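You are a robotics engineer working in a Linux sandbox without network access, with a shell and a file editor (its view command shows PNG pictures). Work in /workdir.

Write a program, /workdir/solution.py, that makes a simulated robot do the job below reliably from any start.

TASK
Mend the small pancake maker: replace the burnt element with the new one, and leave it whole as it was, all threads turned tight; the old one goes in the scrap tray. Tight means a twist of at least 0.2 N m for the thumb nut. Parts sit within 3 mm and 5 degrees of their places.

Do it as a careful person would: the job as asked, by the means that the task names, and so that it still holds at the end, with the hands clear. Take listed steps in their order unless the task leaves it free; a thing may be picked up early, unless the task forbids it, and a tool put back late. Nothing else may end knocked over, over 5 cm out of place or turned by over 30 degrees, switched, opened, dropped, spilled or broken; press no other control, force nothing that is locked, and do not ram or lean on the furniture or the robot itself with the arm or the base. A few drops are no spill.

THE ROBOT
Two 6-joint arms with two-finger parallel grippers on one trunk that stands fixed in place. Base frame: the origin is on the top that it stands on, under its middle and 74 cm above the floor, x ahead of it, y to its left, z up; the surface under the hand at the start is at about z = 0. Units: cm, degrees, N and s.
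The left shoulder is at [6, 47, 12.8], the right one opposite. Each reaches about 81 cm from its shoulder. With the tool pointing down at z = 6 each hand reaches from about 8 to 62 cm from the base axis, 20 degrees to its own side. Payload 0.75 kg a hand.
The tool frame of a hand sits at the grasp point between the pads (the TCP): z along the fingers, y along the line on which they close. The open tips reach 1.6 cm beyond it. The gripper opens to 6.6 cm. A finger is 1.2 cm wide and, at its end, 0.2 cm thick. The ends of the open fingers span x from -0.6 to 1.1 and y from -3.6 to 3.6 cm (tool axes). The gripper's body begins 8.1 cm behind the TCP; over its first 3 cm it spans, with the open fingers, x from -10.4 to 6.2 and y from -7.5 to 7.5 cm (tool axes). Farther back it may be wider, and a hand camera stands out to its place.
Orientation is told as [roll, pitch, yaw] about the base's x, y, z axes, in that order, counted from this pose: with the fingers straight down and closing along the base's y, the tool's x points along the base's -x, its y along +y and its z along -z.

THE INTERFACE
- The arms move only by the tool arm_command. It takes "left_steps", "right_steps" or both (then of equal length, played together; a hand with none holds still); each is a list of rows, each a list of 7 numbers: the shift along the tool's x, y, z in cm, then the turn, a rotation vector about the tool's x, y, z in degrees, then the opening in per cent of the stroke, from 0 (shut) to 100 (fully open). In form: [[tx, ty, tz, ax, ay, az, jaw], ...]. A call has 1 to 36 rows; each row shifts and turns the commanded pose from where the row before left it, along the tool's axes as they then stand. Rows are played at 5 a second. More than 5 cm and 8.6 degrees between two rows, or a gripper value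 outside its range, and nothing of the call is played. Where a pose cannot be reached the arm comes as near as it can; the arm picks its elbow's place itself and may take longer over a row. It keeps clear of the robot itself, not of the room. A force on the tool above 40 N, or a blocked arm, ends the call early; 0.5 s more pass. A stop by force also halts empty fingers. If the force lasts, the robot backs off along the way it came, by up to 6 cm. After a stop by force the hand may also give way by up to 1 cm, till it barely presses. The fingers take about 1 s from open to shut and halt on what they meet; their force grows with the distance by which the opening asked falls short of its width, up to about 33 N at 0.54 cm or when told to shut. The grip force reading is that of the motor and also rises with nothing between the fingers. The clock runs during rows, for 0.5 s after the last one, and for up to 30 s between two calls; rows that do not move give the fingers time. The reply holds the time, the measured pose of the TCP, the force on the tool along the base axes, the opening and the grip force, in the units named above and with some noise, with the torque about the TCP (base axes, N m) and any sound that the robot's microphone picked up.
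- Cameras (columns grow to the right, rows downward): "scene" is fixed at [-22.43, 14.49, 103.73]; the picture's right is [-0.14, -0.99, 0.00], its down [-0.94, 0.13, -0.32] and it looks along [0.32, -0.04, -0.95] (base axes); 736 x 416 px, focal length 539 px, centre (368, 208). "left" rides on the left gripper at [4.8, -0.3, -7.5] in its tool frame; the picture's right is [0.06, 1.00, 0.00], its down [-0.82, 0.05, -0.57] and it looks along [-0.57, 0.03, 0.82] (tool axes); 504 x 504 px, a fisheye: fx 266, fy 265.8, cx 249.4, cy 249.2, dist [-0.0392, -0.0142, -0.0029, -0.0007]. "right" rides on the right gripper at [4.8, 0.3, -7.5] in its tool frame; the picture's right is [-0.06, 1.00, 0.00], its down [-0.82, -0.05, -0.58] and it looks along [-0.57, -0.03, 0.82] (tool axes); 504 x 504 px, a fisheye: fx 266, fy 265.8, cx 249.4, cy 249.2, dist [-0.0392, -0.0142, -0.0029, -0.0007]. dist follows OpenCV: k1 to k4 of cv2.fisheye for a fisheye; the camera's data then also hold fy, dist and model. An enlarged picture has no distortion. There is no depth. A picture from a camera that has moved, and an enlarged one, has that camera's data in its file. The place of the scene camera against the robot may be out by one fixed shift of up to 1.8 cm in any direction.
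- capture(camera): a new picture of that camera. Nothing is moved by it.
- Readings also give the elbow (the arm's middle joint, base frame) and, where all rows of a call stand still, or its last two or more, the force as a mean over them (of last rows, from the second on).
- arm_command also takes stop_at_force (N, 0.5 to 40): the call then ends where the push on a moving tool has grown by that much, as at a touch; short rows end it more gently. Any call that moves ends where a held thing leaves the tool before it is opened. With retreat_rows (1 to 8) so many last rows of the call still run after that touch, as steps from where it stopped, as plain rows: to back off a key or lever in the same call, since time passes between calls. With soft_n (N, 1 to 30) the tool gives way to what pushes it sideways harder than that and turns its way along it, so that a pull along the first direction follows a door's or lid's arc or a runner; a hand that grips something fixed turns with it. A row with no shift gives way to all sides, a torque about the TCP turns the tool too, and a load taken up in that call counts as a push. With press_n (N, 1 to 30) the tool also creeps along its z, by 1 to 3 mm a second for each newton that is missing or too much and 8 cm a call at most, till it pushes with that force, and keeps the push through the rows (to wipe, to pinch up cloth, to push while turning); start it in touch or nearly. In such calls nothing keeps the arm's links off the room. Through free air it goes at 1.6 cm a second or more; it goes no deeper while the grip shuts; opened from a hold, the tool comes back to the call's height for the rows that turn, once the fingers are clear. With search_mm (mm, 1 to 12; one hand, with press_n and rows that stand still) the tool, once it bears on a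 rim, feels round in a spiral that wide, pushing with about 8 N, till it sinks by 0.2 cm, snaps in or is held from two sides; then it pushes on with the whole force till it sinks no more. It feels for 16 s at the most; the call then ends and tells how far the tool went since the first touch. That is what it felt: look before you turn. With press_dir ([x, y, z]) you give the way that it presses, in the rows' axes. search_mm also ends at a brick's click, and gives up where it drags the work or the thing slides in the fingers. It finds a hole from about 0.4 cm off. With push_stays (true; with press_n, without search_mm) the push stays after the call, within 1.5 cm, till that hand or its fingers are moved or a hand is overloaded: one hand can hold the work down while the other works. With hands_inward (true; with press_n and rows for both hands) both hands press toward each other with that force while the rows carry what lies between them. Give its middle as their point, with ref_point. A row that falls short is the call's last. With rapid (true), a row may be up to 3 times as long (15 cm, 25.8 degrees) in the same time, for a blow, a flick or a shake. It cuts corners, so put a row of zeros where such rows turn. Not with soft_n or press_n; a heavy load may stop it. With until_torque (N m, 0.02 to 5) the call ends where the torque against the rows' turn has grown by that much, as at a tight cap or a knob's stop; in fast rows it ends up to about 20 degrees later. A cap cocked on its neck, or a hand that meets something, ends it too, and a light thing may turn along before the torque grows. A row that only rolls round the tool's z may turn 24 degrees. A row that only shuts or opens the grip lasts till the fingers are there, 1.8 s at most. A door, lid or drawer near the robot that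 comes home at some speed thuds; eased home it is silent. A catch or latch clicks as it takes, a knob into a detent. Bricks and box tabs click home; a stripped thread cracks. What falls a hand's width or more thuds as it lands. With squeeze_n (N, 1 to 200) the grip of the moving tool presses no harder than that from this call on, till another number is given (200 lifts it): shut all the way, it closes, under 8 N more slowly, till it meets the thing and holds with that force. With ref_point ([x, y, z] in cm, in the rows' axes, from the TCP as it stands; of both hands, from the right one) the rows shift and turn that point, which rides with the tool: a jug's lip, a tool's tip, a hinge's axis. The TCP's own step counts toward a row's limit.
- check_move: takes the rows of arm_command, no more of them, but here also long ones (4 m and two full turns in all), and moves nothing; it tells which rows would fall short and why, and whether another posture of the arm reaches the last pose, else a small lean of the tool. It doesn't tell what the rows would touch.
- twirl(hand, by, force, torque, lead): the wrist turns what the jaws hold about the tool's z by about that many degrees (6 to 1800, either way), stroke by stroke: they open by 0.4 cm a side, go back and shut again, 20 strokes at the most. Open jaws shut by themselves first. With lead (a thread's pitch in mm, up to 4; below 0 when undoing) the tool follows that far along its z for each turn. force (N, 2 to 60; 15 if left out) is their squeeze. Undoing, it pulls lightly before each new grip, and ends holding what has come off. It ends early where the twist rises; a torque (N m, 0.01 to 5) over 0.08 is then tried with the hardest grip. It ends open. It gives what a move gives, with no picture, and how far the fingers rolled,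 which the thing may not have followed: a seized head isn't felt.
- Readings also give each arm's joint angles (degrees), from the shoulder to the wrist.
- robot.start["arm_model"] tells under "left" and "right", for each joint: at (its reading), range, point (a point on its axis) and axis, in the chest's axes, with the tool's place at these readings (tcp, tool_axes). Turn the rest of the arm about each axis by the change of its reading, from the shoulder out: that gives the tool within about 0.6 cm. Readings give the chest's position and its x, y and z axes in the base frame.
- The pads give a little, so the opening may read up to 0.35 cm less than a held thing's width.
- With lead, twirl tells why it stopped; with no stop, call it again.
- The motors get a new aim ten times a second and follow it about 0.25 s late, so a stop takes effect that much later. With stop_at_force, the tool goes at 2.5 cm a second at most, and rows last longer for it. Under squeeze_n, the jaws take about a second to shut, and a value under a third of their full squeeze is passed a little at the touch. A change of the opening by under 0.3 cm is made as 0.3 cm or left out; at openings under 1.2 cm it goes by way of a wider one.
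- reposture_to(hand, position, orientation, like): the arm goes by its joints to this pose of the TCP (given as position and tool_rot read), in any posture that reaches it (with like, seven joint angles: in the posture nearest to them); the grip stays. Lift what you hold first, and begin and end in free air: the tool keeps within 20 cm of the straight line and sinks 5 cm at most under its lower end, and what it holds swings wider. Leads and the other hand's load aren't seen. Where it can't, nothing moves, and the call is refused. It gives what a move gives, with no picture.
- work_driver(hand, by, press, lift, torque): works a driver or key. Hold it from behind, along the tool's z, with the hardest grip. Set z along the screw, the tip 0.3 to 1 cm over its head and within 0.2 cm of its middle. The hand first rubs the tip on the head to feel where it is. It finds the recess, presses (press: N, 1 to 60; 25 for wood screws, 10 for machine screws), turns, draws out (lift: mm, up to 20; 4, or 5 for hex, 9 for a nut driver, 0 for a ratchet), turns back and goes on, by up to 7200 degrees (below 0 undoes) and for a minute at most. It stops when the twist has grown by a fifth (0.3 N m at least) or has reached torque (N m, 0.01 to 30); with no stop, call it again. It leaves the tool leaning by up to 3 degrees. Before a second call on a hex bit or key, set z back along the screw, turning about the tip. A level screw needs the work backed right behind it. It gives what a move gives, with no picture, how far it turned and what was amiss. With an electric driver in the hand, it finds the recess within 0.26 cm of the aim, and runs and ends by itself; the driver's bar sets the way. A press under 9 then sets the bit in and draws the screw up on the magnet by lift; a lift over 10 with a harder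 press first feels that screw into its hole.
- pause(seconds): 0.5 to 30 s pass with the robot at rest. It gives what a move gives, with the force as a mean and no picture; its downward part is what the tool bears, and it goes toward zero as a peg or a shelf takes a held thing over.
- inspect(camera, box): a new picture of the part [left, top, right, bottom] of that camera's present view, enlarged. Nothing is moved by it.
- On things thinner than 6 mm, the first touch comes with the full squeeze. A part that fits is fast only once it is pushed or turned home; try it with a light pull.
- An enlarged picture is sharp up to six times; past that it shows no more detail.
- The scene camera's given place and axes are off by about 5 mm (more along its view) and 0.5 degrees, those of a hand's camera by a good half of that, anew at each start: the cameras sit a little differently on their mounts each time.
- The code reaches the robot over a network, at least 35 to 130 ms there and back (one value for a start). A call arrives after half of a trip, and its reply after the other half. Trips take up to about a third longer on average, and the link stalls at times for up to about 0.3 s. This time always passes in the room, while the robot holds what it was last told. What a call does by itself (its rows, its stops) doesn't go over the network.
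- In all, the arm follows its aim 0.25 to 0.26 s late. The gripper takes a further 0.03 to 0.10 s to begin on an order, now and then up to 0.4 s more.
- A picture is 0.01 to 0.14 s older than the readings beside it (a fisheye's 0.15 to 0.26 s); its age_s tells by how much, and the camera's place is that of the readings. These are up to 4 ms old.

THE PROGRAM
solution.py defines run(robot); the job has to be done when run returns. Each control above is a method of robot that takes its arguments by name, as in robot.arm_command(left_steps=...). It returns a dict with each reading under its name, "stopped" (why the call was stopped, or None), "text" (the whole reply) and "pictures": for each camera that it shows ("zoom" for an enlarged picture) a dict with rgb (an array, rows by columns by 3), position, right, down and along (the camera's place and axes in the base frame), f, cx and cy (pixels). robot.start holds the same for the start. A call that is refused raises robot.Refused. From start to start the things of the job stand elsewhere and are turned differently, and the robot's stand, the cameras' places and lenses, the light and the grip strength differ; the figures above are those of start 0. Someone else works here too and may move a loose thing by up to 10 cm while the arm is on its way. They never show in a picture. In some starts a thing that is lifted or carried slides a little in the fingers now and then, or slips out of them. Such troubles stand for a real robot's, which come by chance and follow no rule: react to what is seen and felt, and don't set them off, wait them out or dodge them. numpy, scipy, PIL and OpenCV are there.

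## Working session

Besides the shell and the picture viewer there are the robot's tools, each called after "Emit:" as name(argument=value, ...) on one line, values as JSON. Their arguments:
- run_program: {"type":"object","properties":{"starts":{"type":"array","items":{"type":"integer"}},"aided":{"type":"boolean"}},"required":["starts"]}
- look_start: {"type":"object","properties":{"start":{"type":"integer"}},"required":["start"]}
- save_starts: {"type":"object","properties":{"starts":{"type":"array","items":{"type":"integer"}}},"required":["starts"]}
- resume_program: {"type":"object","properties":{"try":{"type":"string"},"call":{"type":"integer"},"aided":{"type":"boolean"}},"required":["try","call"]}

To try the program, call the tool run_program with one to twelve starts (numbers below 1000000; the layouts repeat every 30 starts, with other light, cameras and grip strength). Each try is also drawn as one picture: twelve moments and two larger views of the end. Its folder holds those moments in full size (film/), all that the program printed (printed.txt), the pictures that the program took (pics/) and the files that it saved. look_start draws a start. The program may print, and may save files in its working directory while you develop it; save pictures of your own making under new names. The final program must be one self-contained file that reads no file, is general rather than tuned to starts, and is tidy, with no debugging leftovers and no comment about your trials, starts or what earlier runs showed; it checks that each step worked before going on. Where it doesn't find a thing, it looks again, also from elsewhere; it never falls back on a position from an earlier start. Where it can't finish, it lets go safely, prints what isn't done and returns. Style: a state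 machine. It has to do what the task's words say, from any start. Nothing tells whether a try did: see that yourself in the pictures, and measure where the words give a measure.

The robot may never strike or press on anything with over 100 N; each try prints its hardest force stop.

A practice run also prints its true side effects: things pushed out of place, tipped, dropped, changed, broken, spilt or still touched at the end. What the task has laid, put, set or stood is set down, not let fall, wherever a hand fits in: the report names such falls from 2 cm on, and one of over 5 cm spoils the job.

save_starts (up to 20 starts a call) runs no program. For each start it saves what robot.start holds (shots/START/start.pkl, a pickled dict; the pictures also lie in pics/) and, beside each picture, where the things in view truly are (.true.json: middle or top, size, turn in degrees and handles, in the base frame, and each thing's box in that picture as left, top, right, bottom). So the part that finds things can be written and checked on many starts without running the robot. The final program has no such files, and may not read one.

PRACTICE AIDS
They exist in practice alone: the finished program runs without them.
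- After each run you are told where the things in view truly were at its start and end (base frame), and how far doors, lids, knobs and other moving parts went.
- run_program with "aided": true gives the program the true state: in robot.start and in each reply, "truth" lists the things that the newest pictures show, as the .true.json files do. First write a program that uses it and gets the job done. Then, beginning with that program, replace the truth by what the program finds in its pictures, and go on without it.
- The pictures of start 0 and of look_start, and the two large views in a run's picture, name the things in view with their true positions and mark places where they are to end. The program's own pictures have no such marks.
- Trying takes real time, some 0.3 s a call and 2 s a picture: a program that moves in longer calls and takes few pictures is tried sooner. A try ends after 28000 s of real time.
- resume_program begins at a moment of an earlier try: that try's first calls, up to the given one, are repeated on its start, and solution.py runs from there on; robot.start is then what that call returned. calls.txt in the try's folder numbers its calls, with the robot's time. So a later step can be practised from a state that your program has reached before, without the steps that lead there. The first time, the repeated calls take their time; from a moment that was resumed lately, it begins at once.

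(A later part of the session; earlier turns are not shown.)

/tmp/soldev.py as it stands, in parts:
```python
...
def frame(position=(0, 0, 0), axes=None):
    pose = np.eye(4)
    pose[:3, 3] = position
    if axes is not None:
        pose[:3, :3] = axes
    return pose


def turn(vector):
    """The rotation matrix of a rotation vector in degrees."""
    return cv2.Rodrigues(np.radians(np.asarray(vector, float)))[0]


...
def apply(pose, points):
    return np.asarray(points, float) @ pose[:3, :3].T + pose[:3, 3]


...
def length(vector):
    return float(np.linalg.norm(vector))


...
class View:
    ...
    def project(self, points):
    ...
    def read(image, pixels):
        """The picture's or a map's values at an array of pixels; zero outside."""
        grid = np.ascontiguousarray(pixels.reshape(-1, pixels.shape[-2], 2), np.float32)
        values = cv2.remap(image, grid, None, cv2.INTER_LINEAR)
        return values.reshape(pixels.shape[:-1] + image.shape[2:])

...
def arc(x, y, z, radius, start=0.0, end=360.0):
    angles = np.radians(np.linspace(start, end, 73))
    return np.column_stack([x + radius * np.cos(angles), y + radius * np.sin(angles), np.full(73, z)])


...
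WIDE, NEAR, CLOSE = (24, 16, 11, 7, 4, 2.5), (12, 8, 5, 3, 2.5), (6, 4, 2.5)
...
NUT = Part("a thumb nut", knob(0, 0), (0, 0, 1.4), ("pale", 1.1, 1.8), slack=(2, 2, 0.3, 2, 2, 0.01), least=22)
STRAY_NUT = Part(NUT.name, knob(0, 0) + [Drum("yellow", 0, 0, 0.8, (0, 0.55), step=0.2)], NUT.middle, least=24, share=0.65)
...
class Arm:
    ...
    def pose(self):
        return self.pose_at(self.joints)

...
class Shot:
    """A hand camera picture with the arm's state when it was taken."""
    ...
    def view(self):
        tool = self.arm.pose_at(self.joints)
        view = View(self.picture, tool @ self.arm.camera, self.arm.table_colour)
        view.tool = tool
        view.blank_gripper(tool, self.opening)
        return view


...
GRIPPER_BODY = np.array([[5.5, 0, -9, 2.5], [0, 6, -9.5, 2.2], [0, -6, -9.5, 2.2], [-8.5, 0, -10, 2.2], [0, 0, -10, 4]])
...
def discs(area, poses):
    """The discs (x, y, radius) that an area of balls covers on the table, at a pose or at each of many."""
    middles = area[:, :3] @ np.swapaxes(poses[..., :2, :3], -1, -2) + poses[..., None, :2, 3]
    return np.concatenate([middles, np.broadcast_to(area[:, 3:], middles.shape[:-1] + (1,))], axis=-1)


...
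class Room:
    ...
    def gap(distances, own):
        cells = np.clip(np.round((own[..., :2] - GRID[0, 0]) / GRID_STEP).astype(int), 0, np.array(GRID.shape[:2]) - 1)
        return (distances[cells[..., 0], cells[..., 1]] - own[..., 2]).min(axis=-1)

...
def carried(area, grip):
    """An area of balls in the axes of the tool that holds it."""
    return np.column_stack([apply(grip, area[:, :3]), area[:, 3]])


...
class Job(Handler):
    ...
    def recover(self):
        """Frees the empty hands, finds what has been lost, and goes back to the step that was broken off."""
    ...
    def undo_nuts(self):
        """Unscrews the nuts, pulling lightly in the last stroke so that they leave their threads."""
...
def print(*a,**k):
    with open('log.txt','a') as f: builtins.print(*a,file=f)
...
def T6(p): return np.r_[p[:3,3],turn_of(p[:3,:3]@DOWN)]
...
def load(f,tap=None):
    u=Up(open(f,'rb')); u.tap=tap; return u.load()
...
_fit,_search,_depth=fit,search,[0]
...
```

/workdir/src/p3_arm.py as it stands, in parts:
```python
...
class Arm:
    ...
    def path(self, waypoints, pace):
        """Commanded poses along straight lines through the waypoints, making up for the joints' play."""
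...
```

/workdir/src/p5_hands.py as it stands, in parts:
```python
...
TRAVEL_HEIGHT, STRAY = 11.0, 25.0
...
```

```bash
cd /workdir; for d in runs/051_*; do echo "# $d"; grep -E "INJECTED|FOUND|PINCH|righted|TRUE thumb|^[a-z_]+: |BOTH|END|GUARD|Error|REFUSED" $d/log.txt | sed 's/ \+/ /g; s/TRUE thumb nut/T/' | cut -c1-110 | awk '/^ T/{printf "%s",$0; t=1; next} {if(t)print ""; t=0; print}'; done
```

```text
# runs/051_start0
INJECTED ('park_nuts', 'left') 4 13 [28.97 31.96 9.83 -0.27 -0.26 0.25]
park_nuts: a move was stopped: injected slip
 T [28.0, 25.3, 6.2] yaw 23.0 tilt 0  T [35.0, -1.0, 6.1] yaw 15.0 tilt 1 
FOUND left [27.75 25.3 6.27] 0 -35
PINCH left [ 28.28 24.95 7.18 0.63 -0.03 -35.55] [1.4 0.1 1.7]
righted left [27.5 38. ] [27.87 37.88 6.3 -0.08 -0.35 0.15] as 0.9583893687835711
 T [27.4, 38.1, 1.1] yaw 58.0 tilt 0  T [34.6, -0.9, 1.1] yaw 16.0 tilt 0 
FOUND left [27.26 38.16 1.23] 0 15
INJECTED ('set_nuts_on', 'right') 2 10 [34.64 -0.97 9.84 -0.09 -0.27 0.19]
set_nuts_on: a move was stopped: injected slip
 T [27.4, 38.3, 8.2] yaw 59.0 tilt 1  T [34.6, -1.1, 1.1] yaw 20.0 tilt 0 
FOUND right [34.03 -1.24 1.23] 0 -149
BOTH ON
 T [26.9, 21.4, 6.6] yaw -58.0 tilt 0  T [26.7, 0.6, 6.6] yaw -80.0 tilt 0 
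END call 125 t 251.5 real 430
# runs/051_start1
INJECTED ('park_nuts', 'left') 6 11 [35.84 28.89 7.84 -0.81 0.08 0.31]
park_nuts: a move was stopped: injected slip
 T [35.7, 15.1, 1.1] yaw -21.0 tilt 180  T [40.0, -6.6, 2.1] yaw 11.0 tilt 1 
FOUND left [35.44 15.62 1.25] 180 -67
PINCH left [ 36.16 16.15 2.47 -58.74 -13.96 -146.14] [ 3.3 2.9 17.3]
gather_nuts: the fingers did not close on a thumb nut as they should
 T [35.7, 15.1, 1.1] yaw -21.0 tilt 180  T [39.5, -6.4, 1.1] yaw 12.0 tilt 0 
FOUND left [35.2 15.92 1.21] 0 72
gather_nuts: a nut does not lie where it did
 T [35.7, 15.1, 1.1] yaw -21.0 tilt 180  T [39.5, -6.4, 1.1] yaw 12.0 tilt 0 
FOUND left [35.2 15.87 1.22] 0 119
gather_nuts: a nut does not lie where it did
 T [35.7, 15.1, 1.1] yaw -21.0 tilt 180  T [39.5, -6.4, 1.1] yaw 12.0 tilt 0 
FOUND left [35.21 15.91 1.23] 0 104
gather_nuts: a nut does not lie where it did
 T [35.7, 15.1, 1.1] yaw -21.0 tilt 180  T [39.5, -6.4, 1.1] yaw 12.0 tilt 0 
FOUND left [35.22 15.9 1.22] 1 74
gather_nuts: a nut does not lie where it did
 T [35.7, 15.1, 1.1] yaw -21.0 tilt 180  T [39.5, -6.4, 1.1] yaw 12.0 tilt 0 
FOUND left [35.19 15.88 1.21] 1 75
gather_nuts: a nut does not lie where it did
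 T [35.7, 15.1, 1.1] yaw -21.0 tilt 180  T [39.5, -6.4, 1.1] yaw 12.0 tilt 0 
TIME GUARD
END call 119 t 303.3 real 471
# runs/051_start11
INJECTED ('park_nuts', 'left') 2 9 [21.71 24.92 9.99 -0.2 -0.14 -0.25]
park_nuts: a move was stopped: injected slip
 T [31.6, 19.7, 1.1] yaw 169.0 tilt 180  T [21.6, 0.0, 9.0] yaw -25.0 tilt 1 
INJECTED ('park_nuts', 'right') 3 8 [26.25 -0.89 7.35 -0.24 -0.03 0.23]
park_nuts: a move was stopped: injected slip
 T [31.6, 19.7, 1.1] yaw 169.0 tilt 180  T [24.0, -5.6, 1.1] yaw 17.0 tilt 180 
FOUND left [31.79 19.42 1.2 ] 179 5
PINCH left [ 32. 20.19 1.72 -31.9 28.94 91.2 ] [-7.6 12.1 15.3]
gather_nuts: the fingers did not close on a thumb nut as they should
 T [31.5, 19.6, 1.1] yaw 168.0 tilt 180  T [24.0, -5.6, 1.1] yaw 17.0 tilt 180 
FOUND left [31.56 19.21 1.24] 179 59
PINCH left [ 31.77 20.13 1.73 -29.23 30.63 85.4 ] [-3.8 2.1 3. ]
righted left [24. 24.] [ 24.47 23.88 6.04 69.43 0.05 165.88] as 96.76343188178593
 T [23.9, 24.5, 1.2] yaw -89.0 tilt 90  T [24.0, -5.6, 1.1] yaw 17.0 tilt 180 
FOUND left [23.84 24.3 1.27] 90 179
PINCH left [ 23.5 24.3 2.43 -1.46 0.52 177.69] [ 0.6 -0.5 -2.8]
righted left [24. 24.] [24.32 24.21 6.03 -0.56 -0.14 59.79] as 89.33757015296246
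 T [23.6, 24.1, 1.2] yaw 150.0 tilt 90  T [24.0, -5.6, 1.1] yaw 17.0 tilt 180 
FOUND left [23.95 24.04 1.26] 88 59
PINCH left [ 24.5 24.6 1.82 -19.8 34.05 58.64] [ 1.3 -0.1 1.3]
TIME GUARD
END call 113 t 271.0 real 473
# runs/051_start13
INJECTED ('park_nuts', 'left') 8 13 [26.4 40.96 7.78 -0.15 -0.24 -0.58]
park_nuts: a move was stopped: injected slip
 T [24.7, 30.3, 1.2] yaw -18.0 tilt 90  T [35.2, -2.1, 1.9] yaw -26.0 tilt 1 
FOUND left [23.6 30.05 1.25] 90 -109
PINCH left [ 23.78 29.77 2.29 0.22 0.05 -107.47] [1.2 3. 6.5]
righted left [27.5 41.5] [27.71 42.04 6.32 -0.18 -0.04 79.51] as 90.20494292969147
 T [28.2, 40.9, 1.2] yaw 170.0 tilt 90  T [34.7, -1.8, 1.1] yaw -24.0 tilt 0 
FOUND left [27.25 41.14 1.3 ] 90 79
PINCH left [ 27.59 41.85 1.83 -25.44 31. 75.81] [0.2 0.2 1.5]
righted left [27.5 41.5] [ 27.27 41.07 6.16 23.19 -40.58 56.88] as 7.564649536110718
 T [27.9, 40.8, 1.1] yaw -142.0 tilt 0  T [34.7, -1.8, 1.1] yaw -24.0 tilt 0 
FOUND left [26.98 40.85 1.22] 1 7
INJECTED ('set_nuts_on', 'right') 5 10 [28.14 0.77 9.34 -0.53 0.23 -0.61]
set_nuts_on: a move was stopped: injected slip
 T [24.2, 33.1, 8.1] yaw -143.0 tilt 1  T [33.3, -1.4, 1.1] yaw -13.0 tilt 0 
FOUND right [32.33 -1.16 1.24] 1 -143
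TIME GUARD
END call 138 t 278.6 real 471
# runs/051_start19
INJECTED ('park_nuts', 'left') 8 13 [23.95 39.18 7.63 -0.18 0.14 -0.6 ]
park_nuts: a move was stopped: injected slip
 T [19.8, 25.2, 1.1] yaw -50.0 tilt 180  T [26.0, -0.7, 2.1] yaw -24.0 tilt 1 
FOUND left [20.77 25.93 1.23] 179 -156
PINCH left [ 21.41 26.34 1.87 -47.99 -24.92 -118.56] [ 1.8 6.6 13.6]
gather_nuts: a move was stopped: out of reach
 T [23.0, 34.1, 1.3] yaw -170.0 tilt 98  T [25.8, -0.9, 1.1] yaw -23.0 tilt 0 
gather_nuts: a move was stopped: out of reach
 T [23.1, 34.5, 1.4] yaw -172.0 tilt 100  T [25.8, -0.9, 1.1] yaw -23.0 tilt 0 
gather_nuts: a move was stopped: out of reach
 T [23.1, 34.5, 1.4] yaw -172.0 tilt 99  T [25.8, -0.9, 1.1] yaw -23.0 tilt 0 
gather_nuts: a move was stopped: out of reach
 T [22.9, 34.4, 1.6] yaw -172.0 tilt 99  T [25.8, -0.9, 1.1] yaw -23.0 tilt 0 
gather_nuts: a move was stopped: out of reach
 T [22.8, 34.3, 1.4] yaw -171.0 tilt 99  T [25.8, -0.9, 1.1] yaw -23.0 tilt 0 
gather_nuts: a move was stopped: out of reach
 T [22.9, 34.3, 1.5] yaw -172.0 tilt 99  T [25.8, -0.9, 1.1] yaw -23.0 tilt 0 
TIME GUARD
END call 104 t 249.6 real 480
# runs/051_start25
INJECTED ('park_nuts', 'left') 8 12 [27.91 31.66 5.67 -0.23 0.03 -0.2 ]
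park_nuts: a move was stopped: injected slip
 T [29.8, 30.7, 1.2] yaw 90.0 tilt 90  T [13.2, -6.3, 2.2] yaw -25.0 tilt 1 
FOUND left [30.32 30.46 1.31] 90 0
PINCH left [ 30.33 30.19 2.23 1.17 0.39 -179.8 ] [ 0.7 -0.4 0.6]
righted left [24. 27.5] [24.38 27.38 6.43 0.02 -0.11 0.19] as 90.58956003451749
 T [24.1, 27.5, 1.2] yaw -90.0 tilt 90  T [12.9, -6.8, 1.1] yaw -24.0 tilt 0 
FOUND left [24.12 27.34 1.3 ] 89 179
PINCH left [ 23.57 26.97 1.85 -56.42 0.13 169.92] [-9.9 9.5 13.3]
righted left [24. 27.5] [ 24.3 27.91 6.16 -54.16 -19.84 -131.2 ] as 5.8648474781423285
 T [23.7, 27.8, 1.1] yaw -117.0 tilt 0  T [12.9, -6.8, 1.1] yaw -24.0 tilt 0 
FOUND left [24.01 27.54 1.25] 0 102
INJECTED ('set_nuts_on', 'right') 2 11 [13.48 -6.77 9.6 0.04 0.12 0.15]
set_nuts_on: a move was stopped: injected slip
 T [23.6, 27.7, 8.2] yaw -116.0 tilt 0  T [13.0, -6.9, 1.1] yaw -22.0 tilt 0 
FOUND right [13.22 -7.05 1.24] 1 6
BOTH ON
 T [21.9, 16.4, 6.6] yaw 125.0 tilt 0  T [21.9, -4.4, 6.6] yaw -120.0 tilt 0 
END call 140 t 283.9 real 462
# runs/051_start3
INJECTED ('park_nuts', 'left') 4 10 [37.22 15.64 9.63 0.12 -0.17 -0.66]
park_nuts: a move was stopped: injected slip
 T [41.2, 2.0, 1.2] yaw 78.0 tilt 90  T [40.1, -15.5, 5.8] yaw 17.0 tilt 1 
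FOUND left [41.8 0.97 1.25] 89 -9
PINCH left [ 41.39 1.99 1.88 -13.13 17.19 77.18] [-0.2 0.1 0.9]
righted left [31. 17.] [30.84 17.24 6.07 0.36 0.36 79.96] as 89.46482359158377
 T [30.6, 16.9, 1.2] yaw 80.0 tilt 90  T [39.9, -15.7, 1.1] yaw 18.0 tilt 0 
FOUND left [30.86 16.19 1.31] 90 -10
PINCH left [ 31.68 16.13 1.91 3.33 36.53 -10.18] [ 3.8 -3.6 -1. ]
righted left [31. 17.] [ 31.32 16.88 5.97 -69.58 -0.2 -165.97] as 7.443865794541804
 T [30.9, 17.7, 1.1] yaw -112.0 tilt 0  T [39.9, -15.7, 1.1] yaw 18.0 tilt 0 
FOUND left [30.91 16.99 1.23] 1 35
INJECTED ('set_nuts_on', 'right') 5 9 [ 33.92 -15.49 8.89 -0.65 -0.11 0.03]
set_nuts_on: a move was stopped: injected slip
 T [33.5, 9.1, 8.1] yaw -113.0 tilt 1  T [41.2, -21.0, 1.2] yaw -127.0 tilt 90 
FOUND right [ 41.2 -21.88 1.27] 90 -36
gather_nuts: a move was stopped: stopped in row 3 (right hand): the force on the tool passed its limit at 47 N
 T [31.5, 6.3, 6.6] yaw 128.0 tilt 0  T [41.2, -21.0, 1.2] yaw -127.0 tilt 90 
FOUND right [ 41.1 -21.84 1.3 ] 90 -37
PINCH right [ 41.09 -22.26 2.26 0.16 0.59 -36.64] [ 3.8 2.9 -1.3]
righted right [ 41.5 -14.5] [ 41.88 -14.7 5.77 -0.17 0.29 -19.95] as 89.25108102944932
 T [31.5, 6.3, 6.6] yaw 128.0 tilt 0  T [41.7, -13.5, 1.2] yaw -110.0 tilt 90 
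FOUND right [ 41.6 -14.21 1.31] 90 -20
TIME GUARD
END call 149 t 295.1 real 472
# runs/051_start5
INJECTED ('park_nuts', 'left') 2 14 [25.4 20.03 10.37 -0.19 -0.47 0.03]
park_nuts: a move was stopped: injected slip
 T [40.5, 4.7, 1.1] yaw 1.0 tilt 180  T [23.7, -8.6, 8.4] yaw 19.0 tilt 1 
INJECTED ('park_nuts', 'right') 3 8 [ 19.76 -12.98 8.4 1.15 -0.11 -0.14]
park_nuts: a move was stopped: injected slip
 T [40.5, 4.7, 1.1] yaw 1.0 tilt 180  T [19.3, -19.6, 1.3] yaw 26.0 tilt 50 
FOUND left [40.12 4.92 1.17] 179 -115
PINCH left [ 40.27 5.32 1.47 -31.56 28.85 91.41] [ 1.4 -3.2 0.7]
righted left [27.5 34.5] [ 27.23 34.24 6.17 23.03 -40.8 56.87] as 98.74788017193057
 T [27.6, 34.2, 1.2] yaw -30.0 tilt 90  T [19.3, -19.6, 1.3] yaw 26.0 tilt 50 
FOUND left [27.83 34.46 1.33] 90 59
PINCH left [ 28.36 35.24 1.97 -19.3 34.08 56.98] [-0.9 0.4 -1.8]
righted left [27.5 34.5] [ 27.42 33.98 6.22 23.3 -40.57 57.11] as 7.5008598494462655
 T [27.4, 35.0, 1.1] yaw -7.0 tilt 0  T [19.3, -19.6, 1.3] yaw 26.0 tilt 50 
FOUND left [27.39 34.89 1.2 ] 1 8
FOUND right [ 19.06 -19.73 1.24] 90 82
PINCH right [ 19.43 -18.66 2.48 -20.93 30.08 67.8 ] [-5.6 -1.8 31.8]
righted right [20.5 -7.5] [ 20.2 -7.76 4.93 -0.78 -43.67 -0.87] as 9.802813816204454
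 T [27.4, 35.0, 1.1] yaw -7.0 tilt 0  T [21.5, -7.9, 1.1] yaw -160.0 tilt 180 
FOUND right [21.27 -8.06 1.18] 1 43
INJECTED ('set_nuts_on', 'left') 8 14 [28.93 18.73 9.75 0.24 -0.07 -0.13]
set_nuts_on: a move was stopped: injected slip
 T [28.6, 37.3, 1.2] yaw -1.0 tilt 90  T [29.0, -4.6, 7.8] yaw -160.0 tilt 179 
TIME GUARD
END call 147 t 302.6 real 471
# runs/051_start7
INJECTED ('park_nuts', 'left') 8 13 [24.82 34. 7.62 -0.45 0.03 -0.35]
park_nuts: a move was stopped: injected slip
 T [22.4, 39.1, 1.2] yaw 8.0 tilt 90  T [25.5, -6.9, 1.8] yaw -27.0 tilt 1 
FOUND left [21.76 39.27 1.21] 89 99
PINCH left [22.47 39.43 2.11 -1.5 20.03 7.92] [ 0.8 -1.6 2.5]
righted left [24. 31.] [ 24.02 31.23 6.34 -0.29 0.05 100.82] as 88.5278063081168
 T [24.5, 31.6, 1.2] yaw 100.0 tilt 90  T [25.4, -7.1, 1.1] yaw -26.0 tilt 0 
FOUND left [23.67 31.31 1.31] 89 -169
PINCH left [ 22.87 30.78 2.03 54.31 4.08 -161.69] [-0.3 -1.6 -2. ]
righted left [24. 31.] [ 23.59 30.83 6.25 7.19 -44.41 19.14] as 7.056187799373688
 T [24.6, 31.2, 1.1] yaw -94.0 tilt 0  T [25.4, -7.1, 1.1] yaw -26.0 tilt 0 
FOUND left [24.1 30.92 1.25] 1 -43
INJECTED ('set_nuts_on', 'right') 4 10 [20.61 -5.46 9.6 -0.25 0.08 0.36]
set_nuts_on: a move was stopped: injected slip
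 T [24.2, 29.5, 1.1] yaw -122.0 tilt 1  T [25.3, -6.8, 1.1] yaw -12.0 tilt 0 
FOUND left [23.65 29.35 1.24] 0 -115
FOUND right [24.71 -6.91 1.21] 1 155
TIME GUARD
END call 121 t 265.1 real 474
# runs/051_start8
INJECTED ('park_nuts', 'left') 3 11 [29.74 17.25 9.93 -0.18 -0.04 0.02]
park_nuts: a move was stopped: injected slip
 T [37.8, 16.4, 1.1] yaw -108.0 tilt 180  T [35.2, -10.7, 7.9] yaw 16.0 tilt 0 
FOUND left [37.93 16.16 1.24] 179 -43
PINCH left [ 37.94 17.03 1.81 -35.35 25.73 103.06] [-6.5 10.1 13.2]
righted left [27.5 24. ] [ 27.88 24.23 6.3 -61.74 -10.34 -149.03] as 98.49091691434687
 T [27.6, 24.4, 1.2] yaw -70.0 tilt 90  T [34.8, -10.7, 1.1] yaw 16.0 tilt 0 
FOUND left [27.48 24. 1.29] 89 -160
PINCH left [ 26.46 23.7 1.72 51.88 9.4 -152.54] [-6.4 4.7 9.5]
righted left [27.5 24. ] [ 27.95 23.74 6.03 69.06 0.23 165.71] as 7.257627630825039
 T [27.5, 24.2, 1.1] yaw -158.0 tilt 0  T [34.8, -10.7, 1.1] yaw 16.0 tilt 0 
FOUND left [27.62 23.88 1.28] 0 -7
INJECTED ('set_nuts_on', 'right') 5 9 [29.33 -9.7 9.17 -0.46 0.47 -0.13]
set_nuts_on: a move was stopped: injected slip
 T [28.6, 16.7, 8.2] yaw -157.0 tilt 1  T [30.1, -13.9, 1.2] yaw 90.0 tilt 90 
FOUND right [ 29.82 -14.24 1.27] 89 -180
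PINCH right [ 30.47 -14.23 2.03 0.11 20.35 -0.57] [1.2 1.4 1.1]
righted right [ 17. -11.] [ 17.44 -10.79 5.9 0.11 19.98 0.33] as 88.59675852686085
 T [26.7, 11.4, 6.6] yaw 83.0 tilt 0  T [17.1, -10.6, 1.2] yaw 89.0 tilt 90 
FOUND right [ 16.87 -10.92 1.28] 89 178
TIME GUARD
END call 151 t 321.4 real 470
```

```bash
cd /workdir; grep -h "^   \[" runs/051_start19/log.txt | head -3 | cut -c1-330;  grep -h -B3 "^   \[" runs/051_start11/log.txt runs/051_start1/log.txt | cut -c1-300; grep -n "out of reach" runs/051_start19/calls.txt | head -2 | cut -c1-600; grep -E "strays|STRAY" runs/051_start1/log.txt | head -8 | cut -c1-150; grep -E "strays|STRAY| NUT" runs/051_start5/log.txt | tail -8 | cut -c1-150; python3 - <<'E'
import cv2,glob,numpy as np,re,os
T=[]
for s,sl in (('1',slice(0,7)),('5',slice(-9,None)),('11',slice(0,4)),('8',slice(0,4))):
  for f in sorted(glob.glob(f'/workdir/runs/051_start{s}/fits/*STRAY*'))[sl]:
    im=cv2.imread(f); m=((im[...,1]>230)&(im[...,0]<70)&(im[...,2]<70))|((im[...,1]<60)&(im[...,0]>220)&(im[...,2]>220))
    if m.sum()<20: continue
    y,x=np.median(np.argwhere(m),axis=0); t=cv2.getRectSubPix(im,(200,200),(float(x),float(y))); cv2.putText(t,s+' '+os.path.basename(f)[:7],(3,14),0,.5,(0,0,255),1); T.append(t)
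while len(T)%6: T.append(T[0]*0)
cv2.imwrite('/tmp/a.png',np.vstack([np.hstack(T[i:i+6]) for i in range(0,len(T),6)]))
E
```

```text
   [75 172.3] arm_command 6 {} l:[24.05, 34.62, 3.19] F[-10.3, 6.4, 27.5] M[0.1, 0.51, -0.13] o2.3  ["left hand out of reach, approached as far as the arm can: row 4 (row 4: the arm would meet the robot's body; s"]
   [80 188.9] arm_command 6 {} l:[24.08, 34.96, 3.22] F[0.0, 0.4, 13.9] M[0.07, 0.32, -0.09] o2.3  ["left hand out of reach, approached as far as the arm can: row 2 (row 2: the arm would meet the robot's body; s"]
   [85 202.3] arm_command 6 {} l:[24.08, 34.94, 3.23] F[8.0, -1.6, 3.0] M[0.14, 0.29, -0.05] o2.3  ["left hand out of reach, approached as far as the arm can: row 1 (row 1: the arm would meet the robot's body; s"]
FOUND left [31.79 19.42  1.2 ] 179 5
   (67) fit STRAY_NUT: [ 31.92  19.35   2.45 179.11  -0.02   2.97] mid [31.97 19.33  1.06] share 0.86 n 76
PINCH left [ 32.    20.19   1.72 -31.9   28.94  91.2 ] [-7.6 12.1 15.3]
   [71 158.4] arm_command 2 {'squeeze_n': 200} l:[31.04, 20.35, 1.43] F[-1.0, -0.6, 1.0] M[-0.02, -0.15, 0.04] o3.39 stopped in row 1 (left hand): the force on the tool passed its limit at 40 N (the readings 
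--
FOUND left [35.44 15.62  1.25] 180 -67
   (68) fit STRAY_NUT: [  35.24   15.67    2.52 -179.87   -0.     -1.42] mid [35.26 15.67  1.12] share 0.68 n 54
PINCH left [  36.16   16.15    2.47  -58.74  -13.96 -146.14] [ 3.3  2.9 17.3]
   [75 163.6] arm_command 2 {'squeeze_n': 200} l:[36.21, 15.62, 1.5] F[0.6, 1.2, 3.0] M[0.02, 0.05, -0.07] o3.27 stopped in row 1 (left hand): the force on the tool passed its limit at 40 N (the readings 
   (65) strays STRAY_NUT: [ 35.44  15.62   2.65 179.78  -0.     0.15] mid [35.44 15.62  1.25] share 0.77 n 66
   (68) fit STRAY_NUT: [  35.24   15.67    2.52 -179.87   -0.     -1.42] mid [35.26 15.67  1.12] share 0.68 n 54
   (81) strays STRAY_NUT: [35.19 15.91 -0.19 -0.34  0.11  0.  ] mid [35.2  15.92  1.21] share 1.00 n 69
   (81) strays STRAY_NUT: [ 31.64  17.18   6.17 -69.82  68.75  70.  ] mid [31.61 18.58  6.17] share 0.47 n 29 BAD
   (84) fit STRAY_NUT: [34.83 15.75 -0.2  -0.24  0.02  0.  ] mid [34.83 15.76  1.2 ] share 0.32 n 24 BAD
   (89) strays STRAY_NUT: [35.2  15.86 -0.18 -0.27 -0.15 -0.  ] mid [35.2  15.87  1.22] share 1.00 n 69
   (89) strays STRAY_NUT: [ 31.63  17.13   6.17 -69.69  68.8   69.9 ] mid [31.61 18.53  6.17] share 0.47 n 29 BAD
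   (92) fit STRAY_NUT: [34.13 15.44 -0.17 -0.48 -0.07 -0.  ] mid [34.13 15.45  1.23] share 0.29 n 20 BAD
   (104) strays STRAY_NUT: [ 24.18  -3.51   6.15  51.67  78.83 -51.67] mid [24.73 -4.8   6.15] share 0.28 n 11 BAD
   (106) fit STRAY_NUT: [ 18.68 -21.14   1.35 -53.61  76.44  55.17] mid [ 19.15 -19.83   1.39] share 0.52 n 41 BAD
   (121) strays STRAY_NUT: [21.26 -8.07 -0.22 -0.38  0.41 -0.  ] mid [21.27 -8.06  1.18] share 1.00 n 68
   (121) strays STRAY_NUT: [  24.52   -1.22    6.15 -122.22   10.37  122.21] mid [23.14 -0.98  6.15] share 0.36 n 13 BAD
   (123) fit NUT: [27.42 34.85  0.14  0.81  0.23 -0.  ] mid [27.43 34.83  1.54] share 0.94 n 60
   (124) fit NUT: [21.29 -7.98 -0.09  0.38 -0.35  0.  ] mid [21.28 -7.99  1.31] share 0.78 n 50
   (135) fit NUT: [28.93 -4.4   6.88  0.18  0.18 -0.09] mid [28.94 -4.4   8.28] share 0.38 n 13 BAD
   (135) fit NUT: [28.78 -4.39  7.42  0.35  0.72 -0.09] mid [28.8  -4.4   8.82] share 0.66 n 21 BAD
```

View /tmp/a.png

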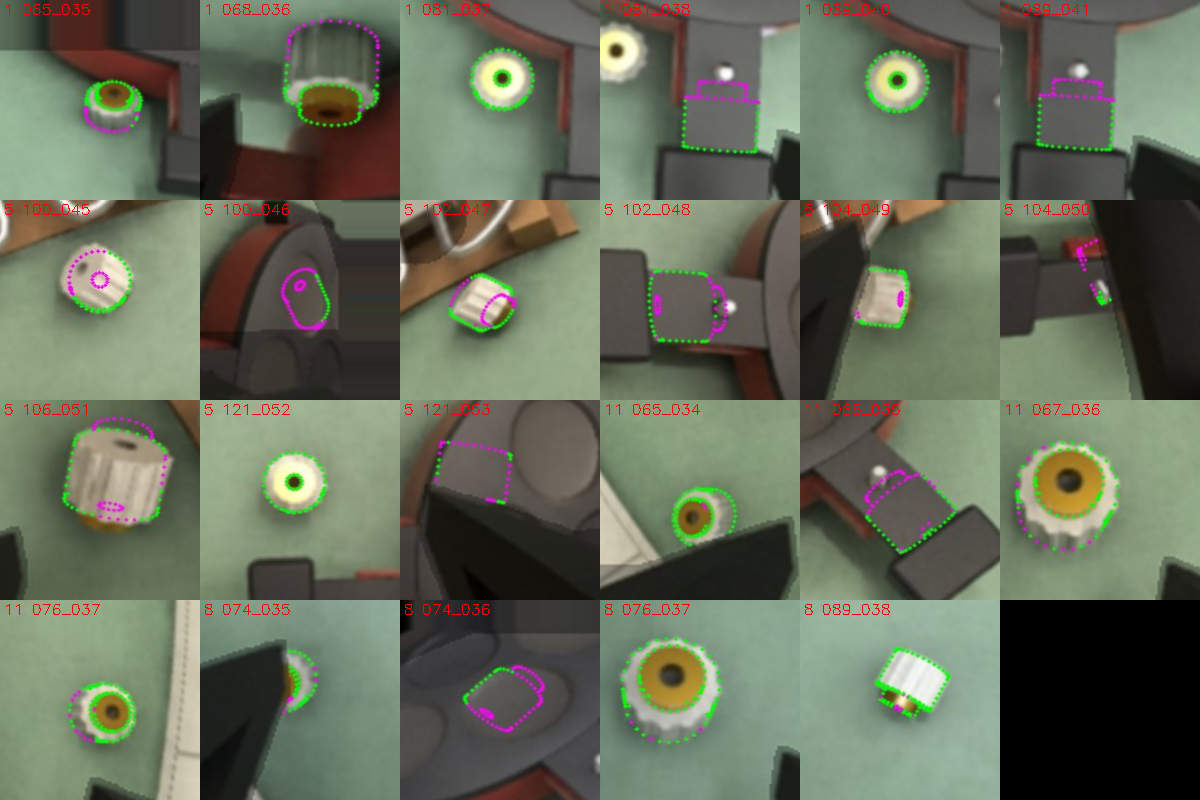

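```bash
cd /workdir; cp solution.py /tmp/soldev.py; cat > /tmp/o2.py <<'E'
import sys,glob,os,re,json; os.chdir('/tmp'); sys.path.insert(0,'/tmp')
from soldev import *
import soldev; soldev.print=lambda *a:0
from PIL import Image
import builtins; print=builtins.print
f=sorted(glob.glob('/workdir/runs/051_start19/ck_*recover.pkl'))[1]; job,_=load(f); a=job.arms['left']
print(T6(a.pose),a.joints,'\n',carried(GRIPPER_BODY,a.pose),a.shoulder,job.room.gap(job.room.table,discs(GRIPPER_BODY,a.pose)[:,None]),job.nut_places['left'][:2,3])
# colour contrast on the upper face of standing nuts
for d in sorted(glob.glob('/workdir/runs/051_*')):
    out=[]
    for fn in sorted(glob.glob(d+'/fits/*NUT.jpg')):
        pass
    job,_=load(sorted(glob.glob(d+'/ck_*undo_nuts.pkl'))[0])
    pics=sorted(glob.glob(d+'/pics/*t.png')); log=open(d+'/log.txt').read()
    calls=sorted({int(m) for m in re.findall(r'\((\d+)\) (?:fit|strays|search)',log)})
    for m in re.finditer(r'\((\d+)\) (?:fit|strays) (STRAY_NUT|NUT): \[(.*?)\] mid.*share (\S+) n \d+\n',log):
        n=int(m[1]); p=np.array(m[3].split(),float); pose=frame(p[:3],turn(p[3:]))
        if n<60 or abs(pose[2,2])<.9 or p[2]>3: continue
        top=apply(pose,(0,0,2.2 if pose[2,2]>0 else 0)); best=None
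        for pf in pics:
            k=int(os.path.basename(pf)[:3])
            if not n<=k<=n+22: continue
            s=json.load(open(pf[:-3]+'json')); h='left' if 'left' in pf else 'right'
            s['rgb']=np.array(Image.open(pf).convert('RGB')); v=Shot(job.arms[h],s).view()
            if length(v.pose[:3,3]-top)>27 or length(v.pose[:3,3]-top)<11: continue
            g=soldev._fit([v],NUT if pose[2,2]>0 else STRAY_NUT,pose,CLOSE,(.3,.3,.1,1,1,.01))
            if g.share>.6 and g.count>40:
                c=[v.read(v.rgb,v.project(arc(*apply(g.pose,(0,0,2.2 if pose[2,2]>0 else 0)),r))[None])[0] for r in (.55,1.0)]
                b=[np.median(np.log(x[:,2]/x[:,1])) for x in c]; out.append(f'{k}{"U" if pose[2,2]>0 else "D"} {b[0]-b[1]:.2f}/{b[0]:.2f}'); break
    print(d[-7:],*dict.fromkeys(out),sep='  ')
E
OMP_NUM_THREADS=1 timeout 100 python3 /tmp/o2.py
```

```text
[ 23.82  35.09   2.65 -32.81  28.35  97.27] [ -1.51 -13.61 160.49  64.84  45.39  51.5 ] 
 [[23.76 36.32 13.13  2.5 ]
 [16.93 39.7  10.23  2.2 ]
 [28.7  42.02 10.03  2.2 ]
 [21.38 47.71  5.28  2.2 ]
 [22.76 41.16 10.52  4.  ]] [ 6.   47.01 12.81] [7.3  0.6  4.3  2.3  2.49] [24.  34.5]
_start0  102U 0.00/-0.09  106U 0.00/-0.10  131U 0.00/-0.05
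_start1  84D -0.64/-0.88  84D -0.64/-0.89  103U -0.10/-0.24  103U -0.10/-0.23  113U -0.20/-0.32
start11  83D -0.90/-1.09  83D -0.90/-1.10  83D -0.89/-1.08  83D -0.88/-1.08
start13  117U 0.00/0.01
start19  83D -0.79/-0.92  83D -0.79/-0.93
start25  120U 0.00/-0.01  124U -0.00/-0.11
_start3  118U 0.00/-0.06
_start5  86D -1.05/-1.25  86D -1.06/-1.24
_start7  120U 0.00/-0.05  124U 0.00/-0.11  135U 0.00/-0.04
_start8  95D -0.04/-0.10  95D -0.04/-0.11
```

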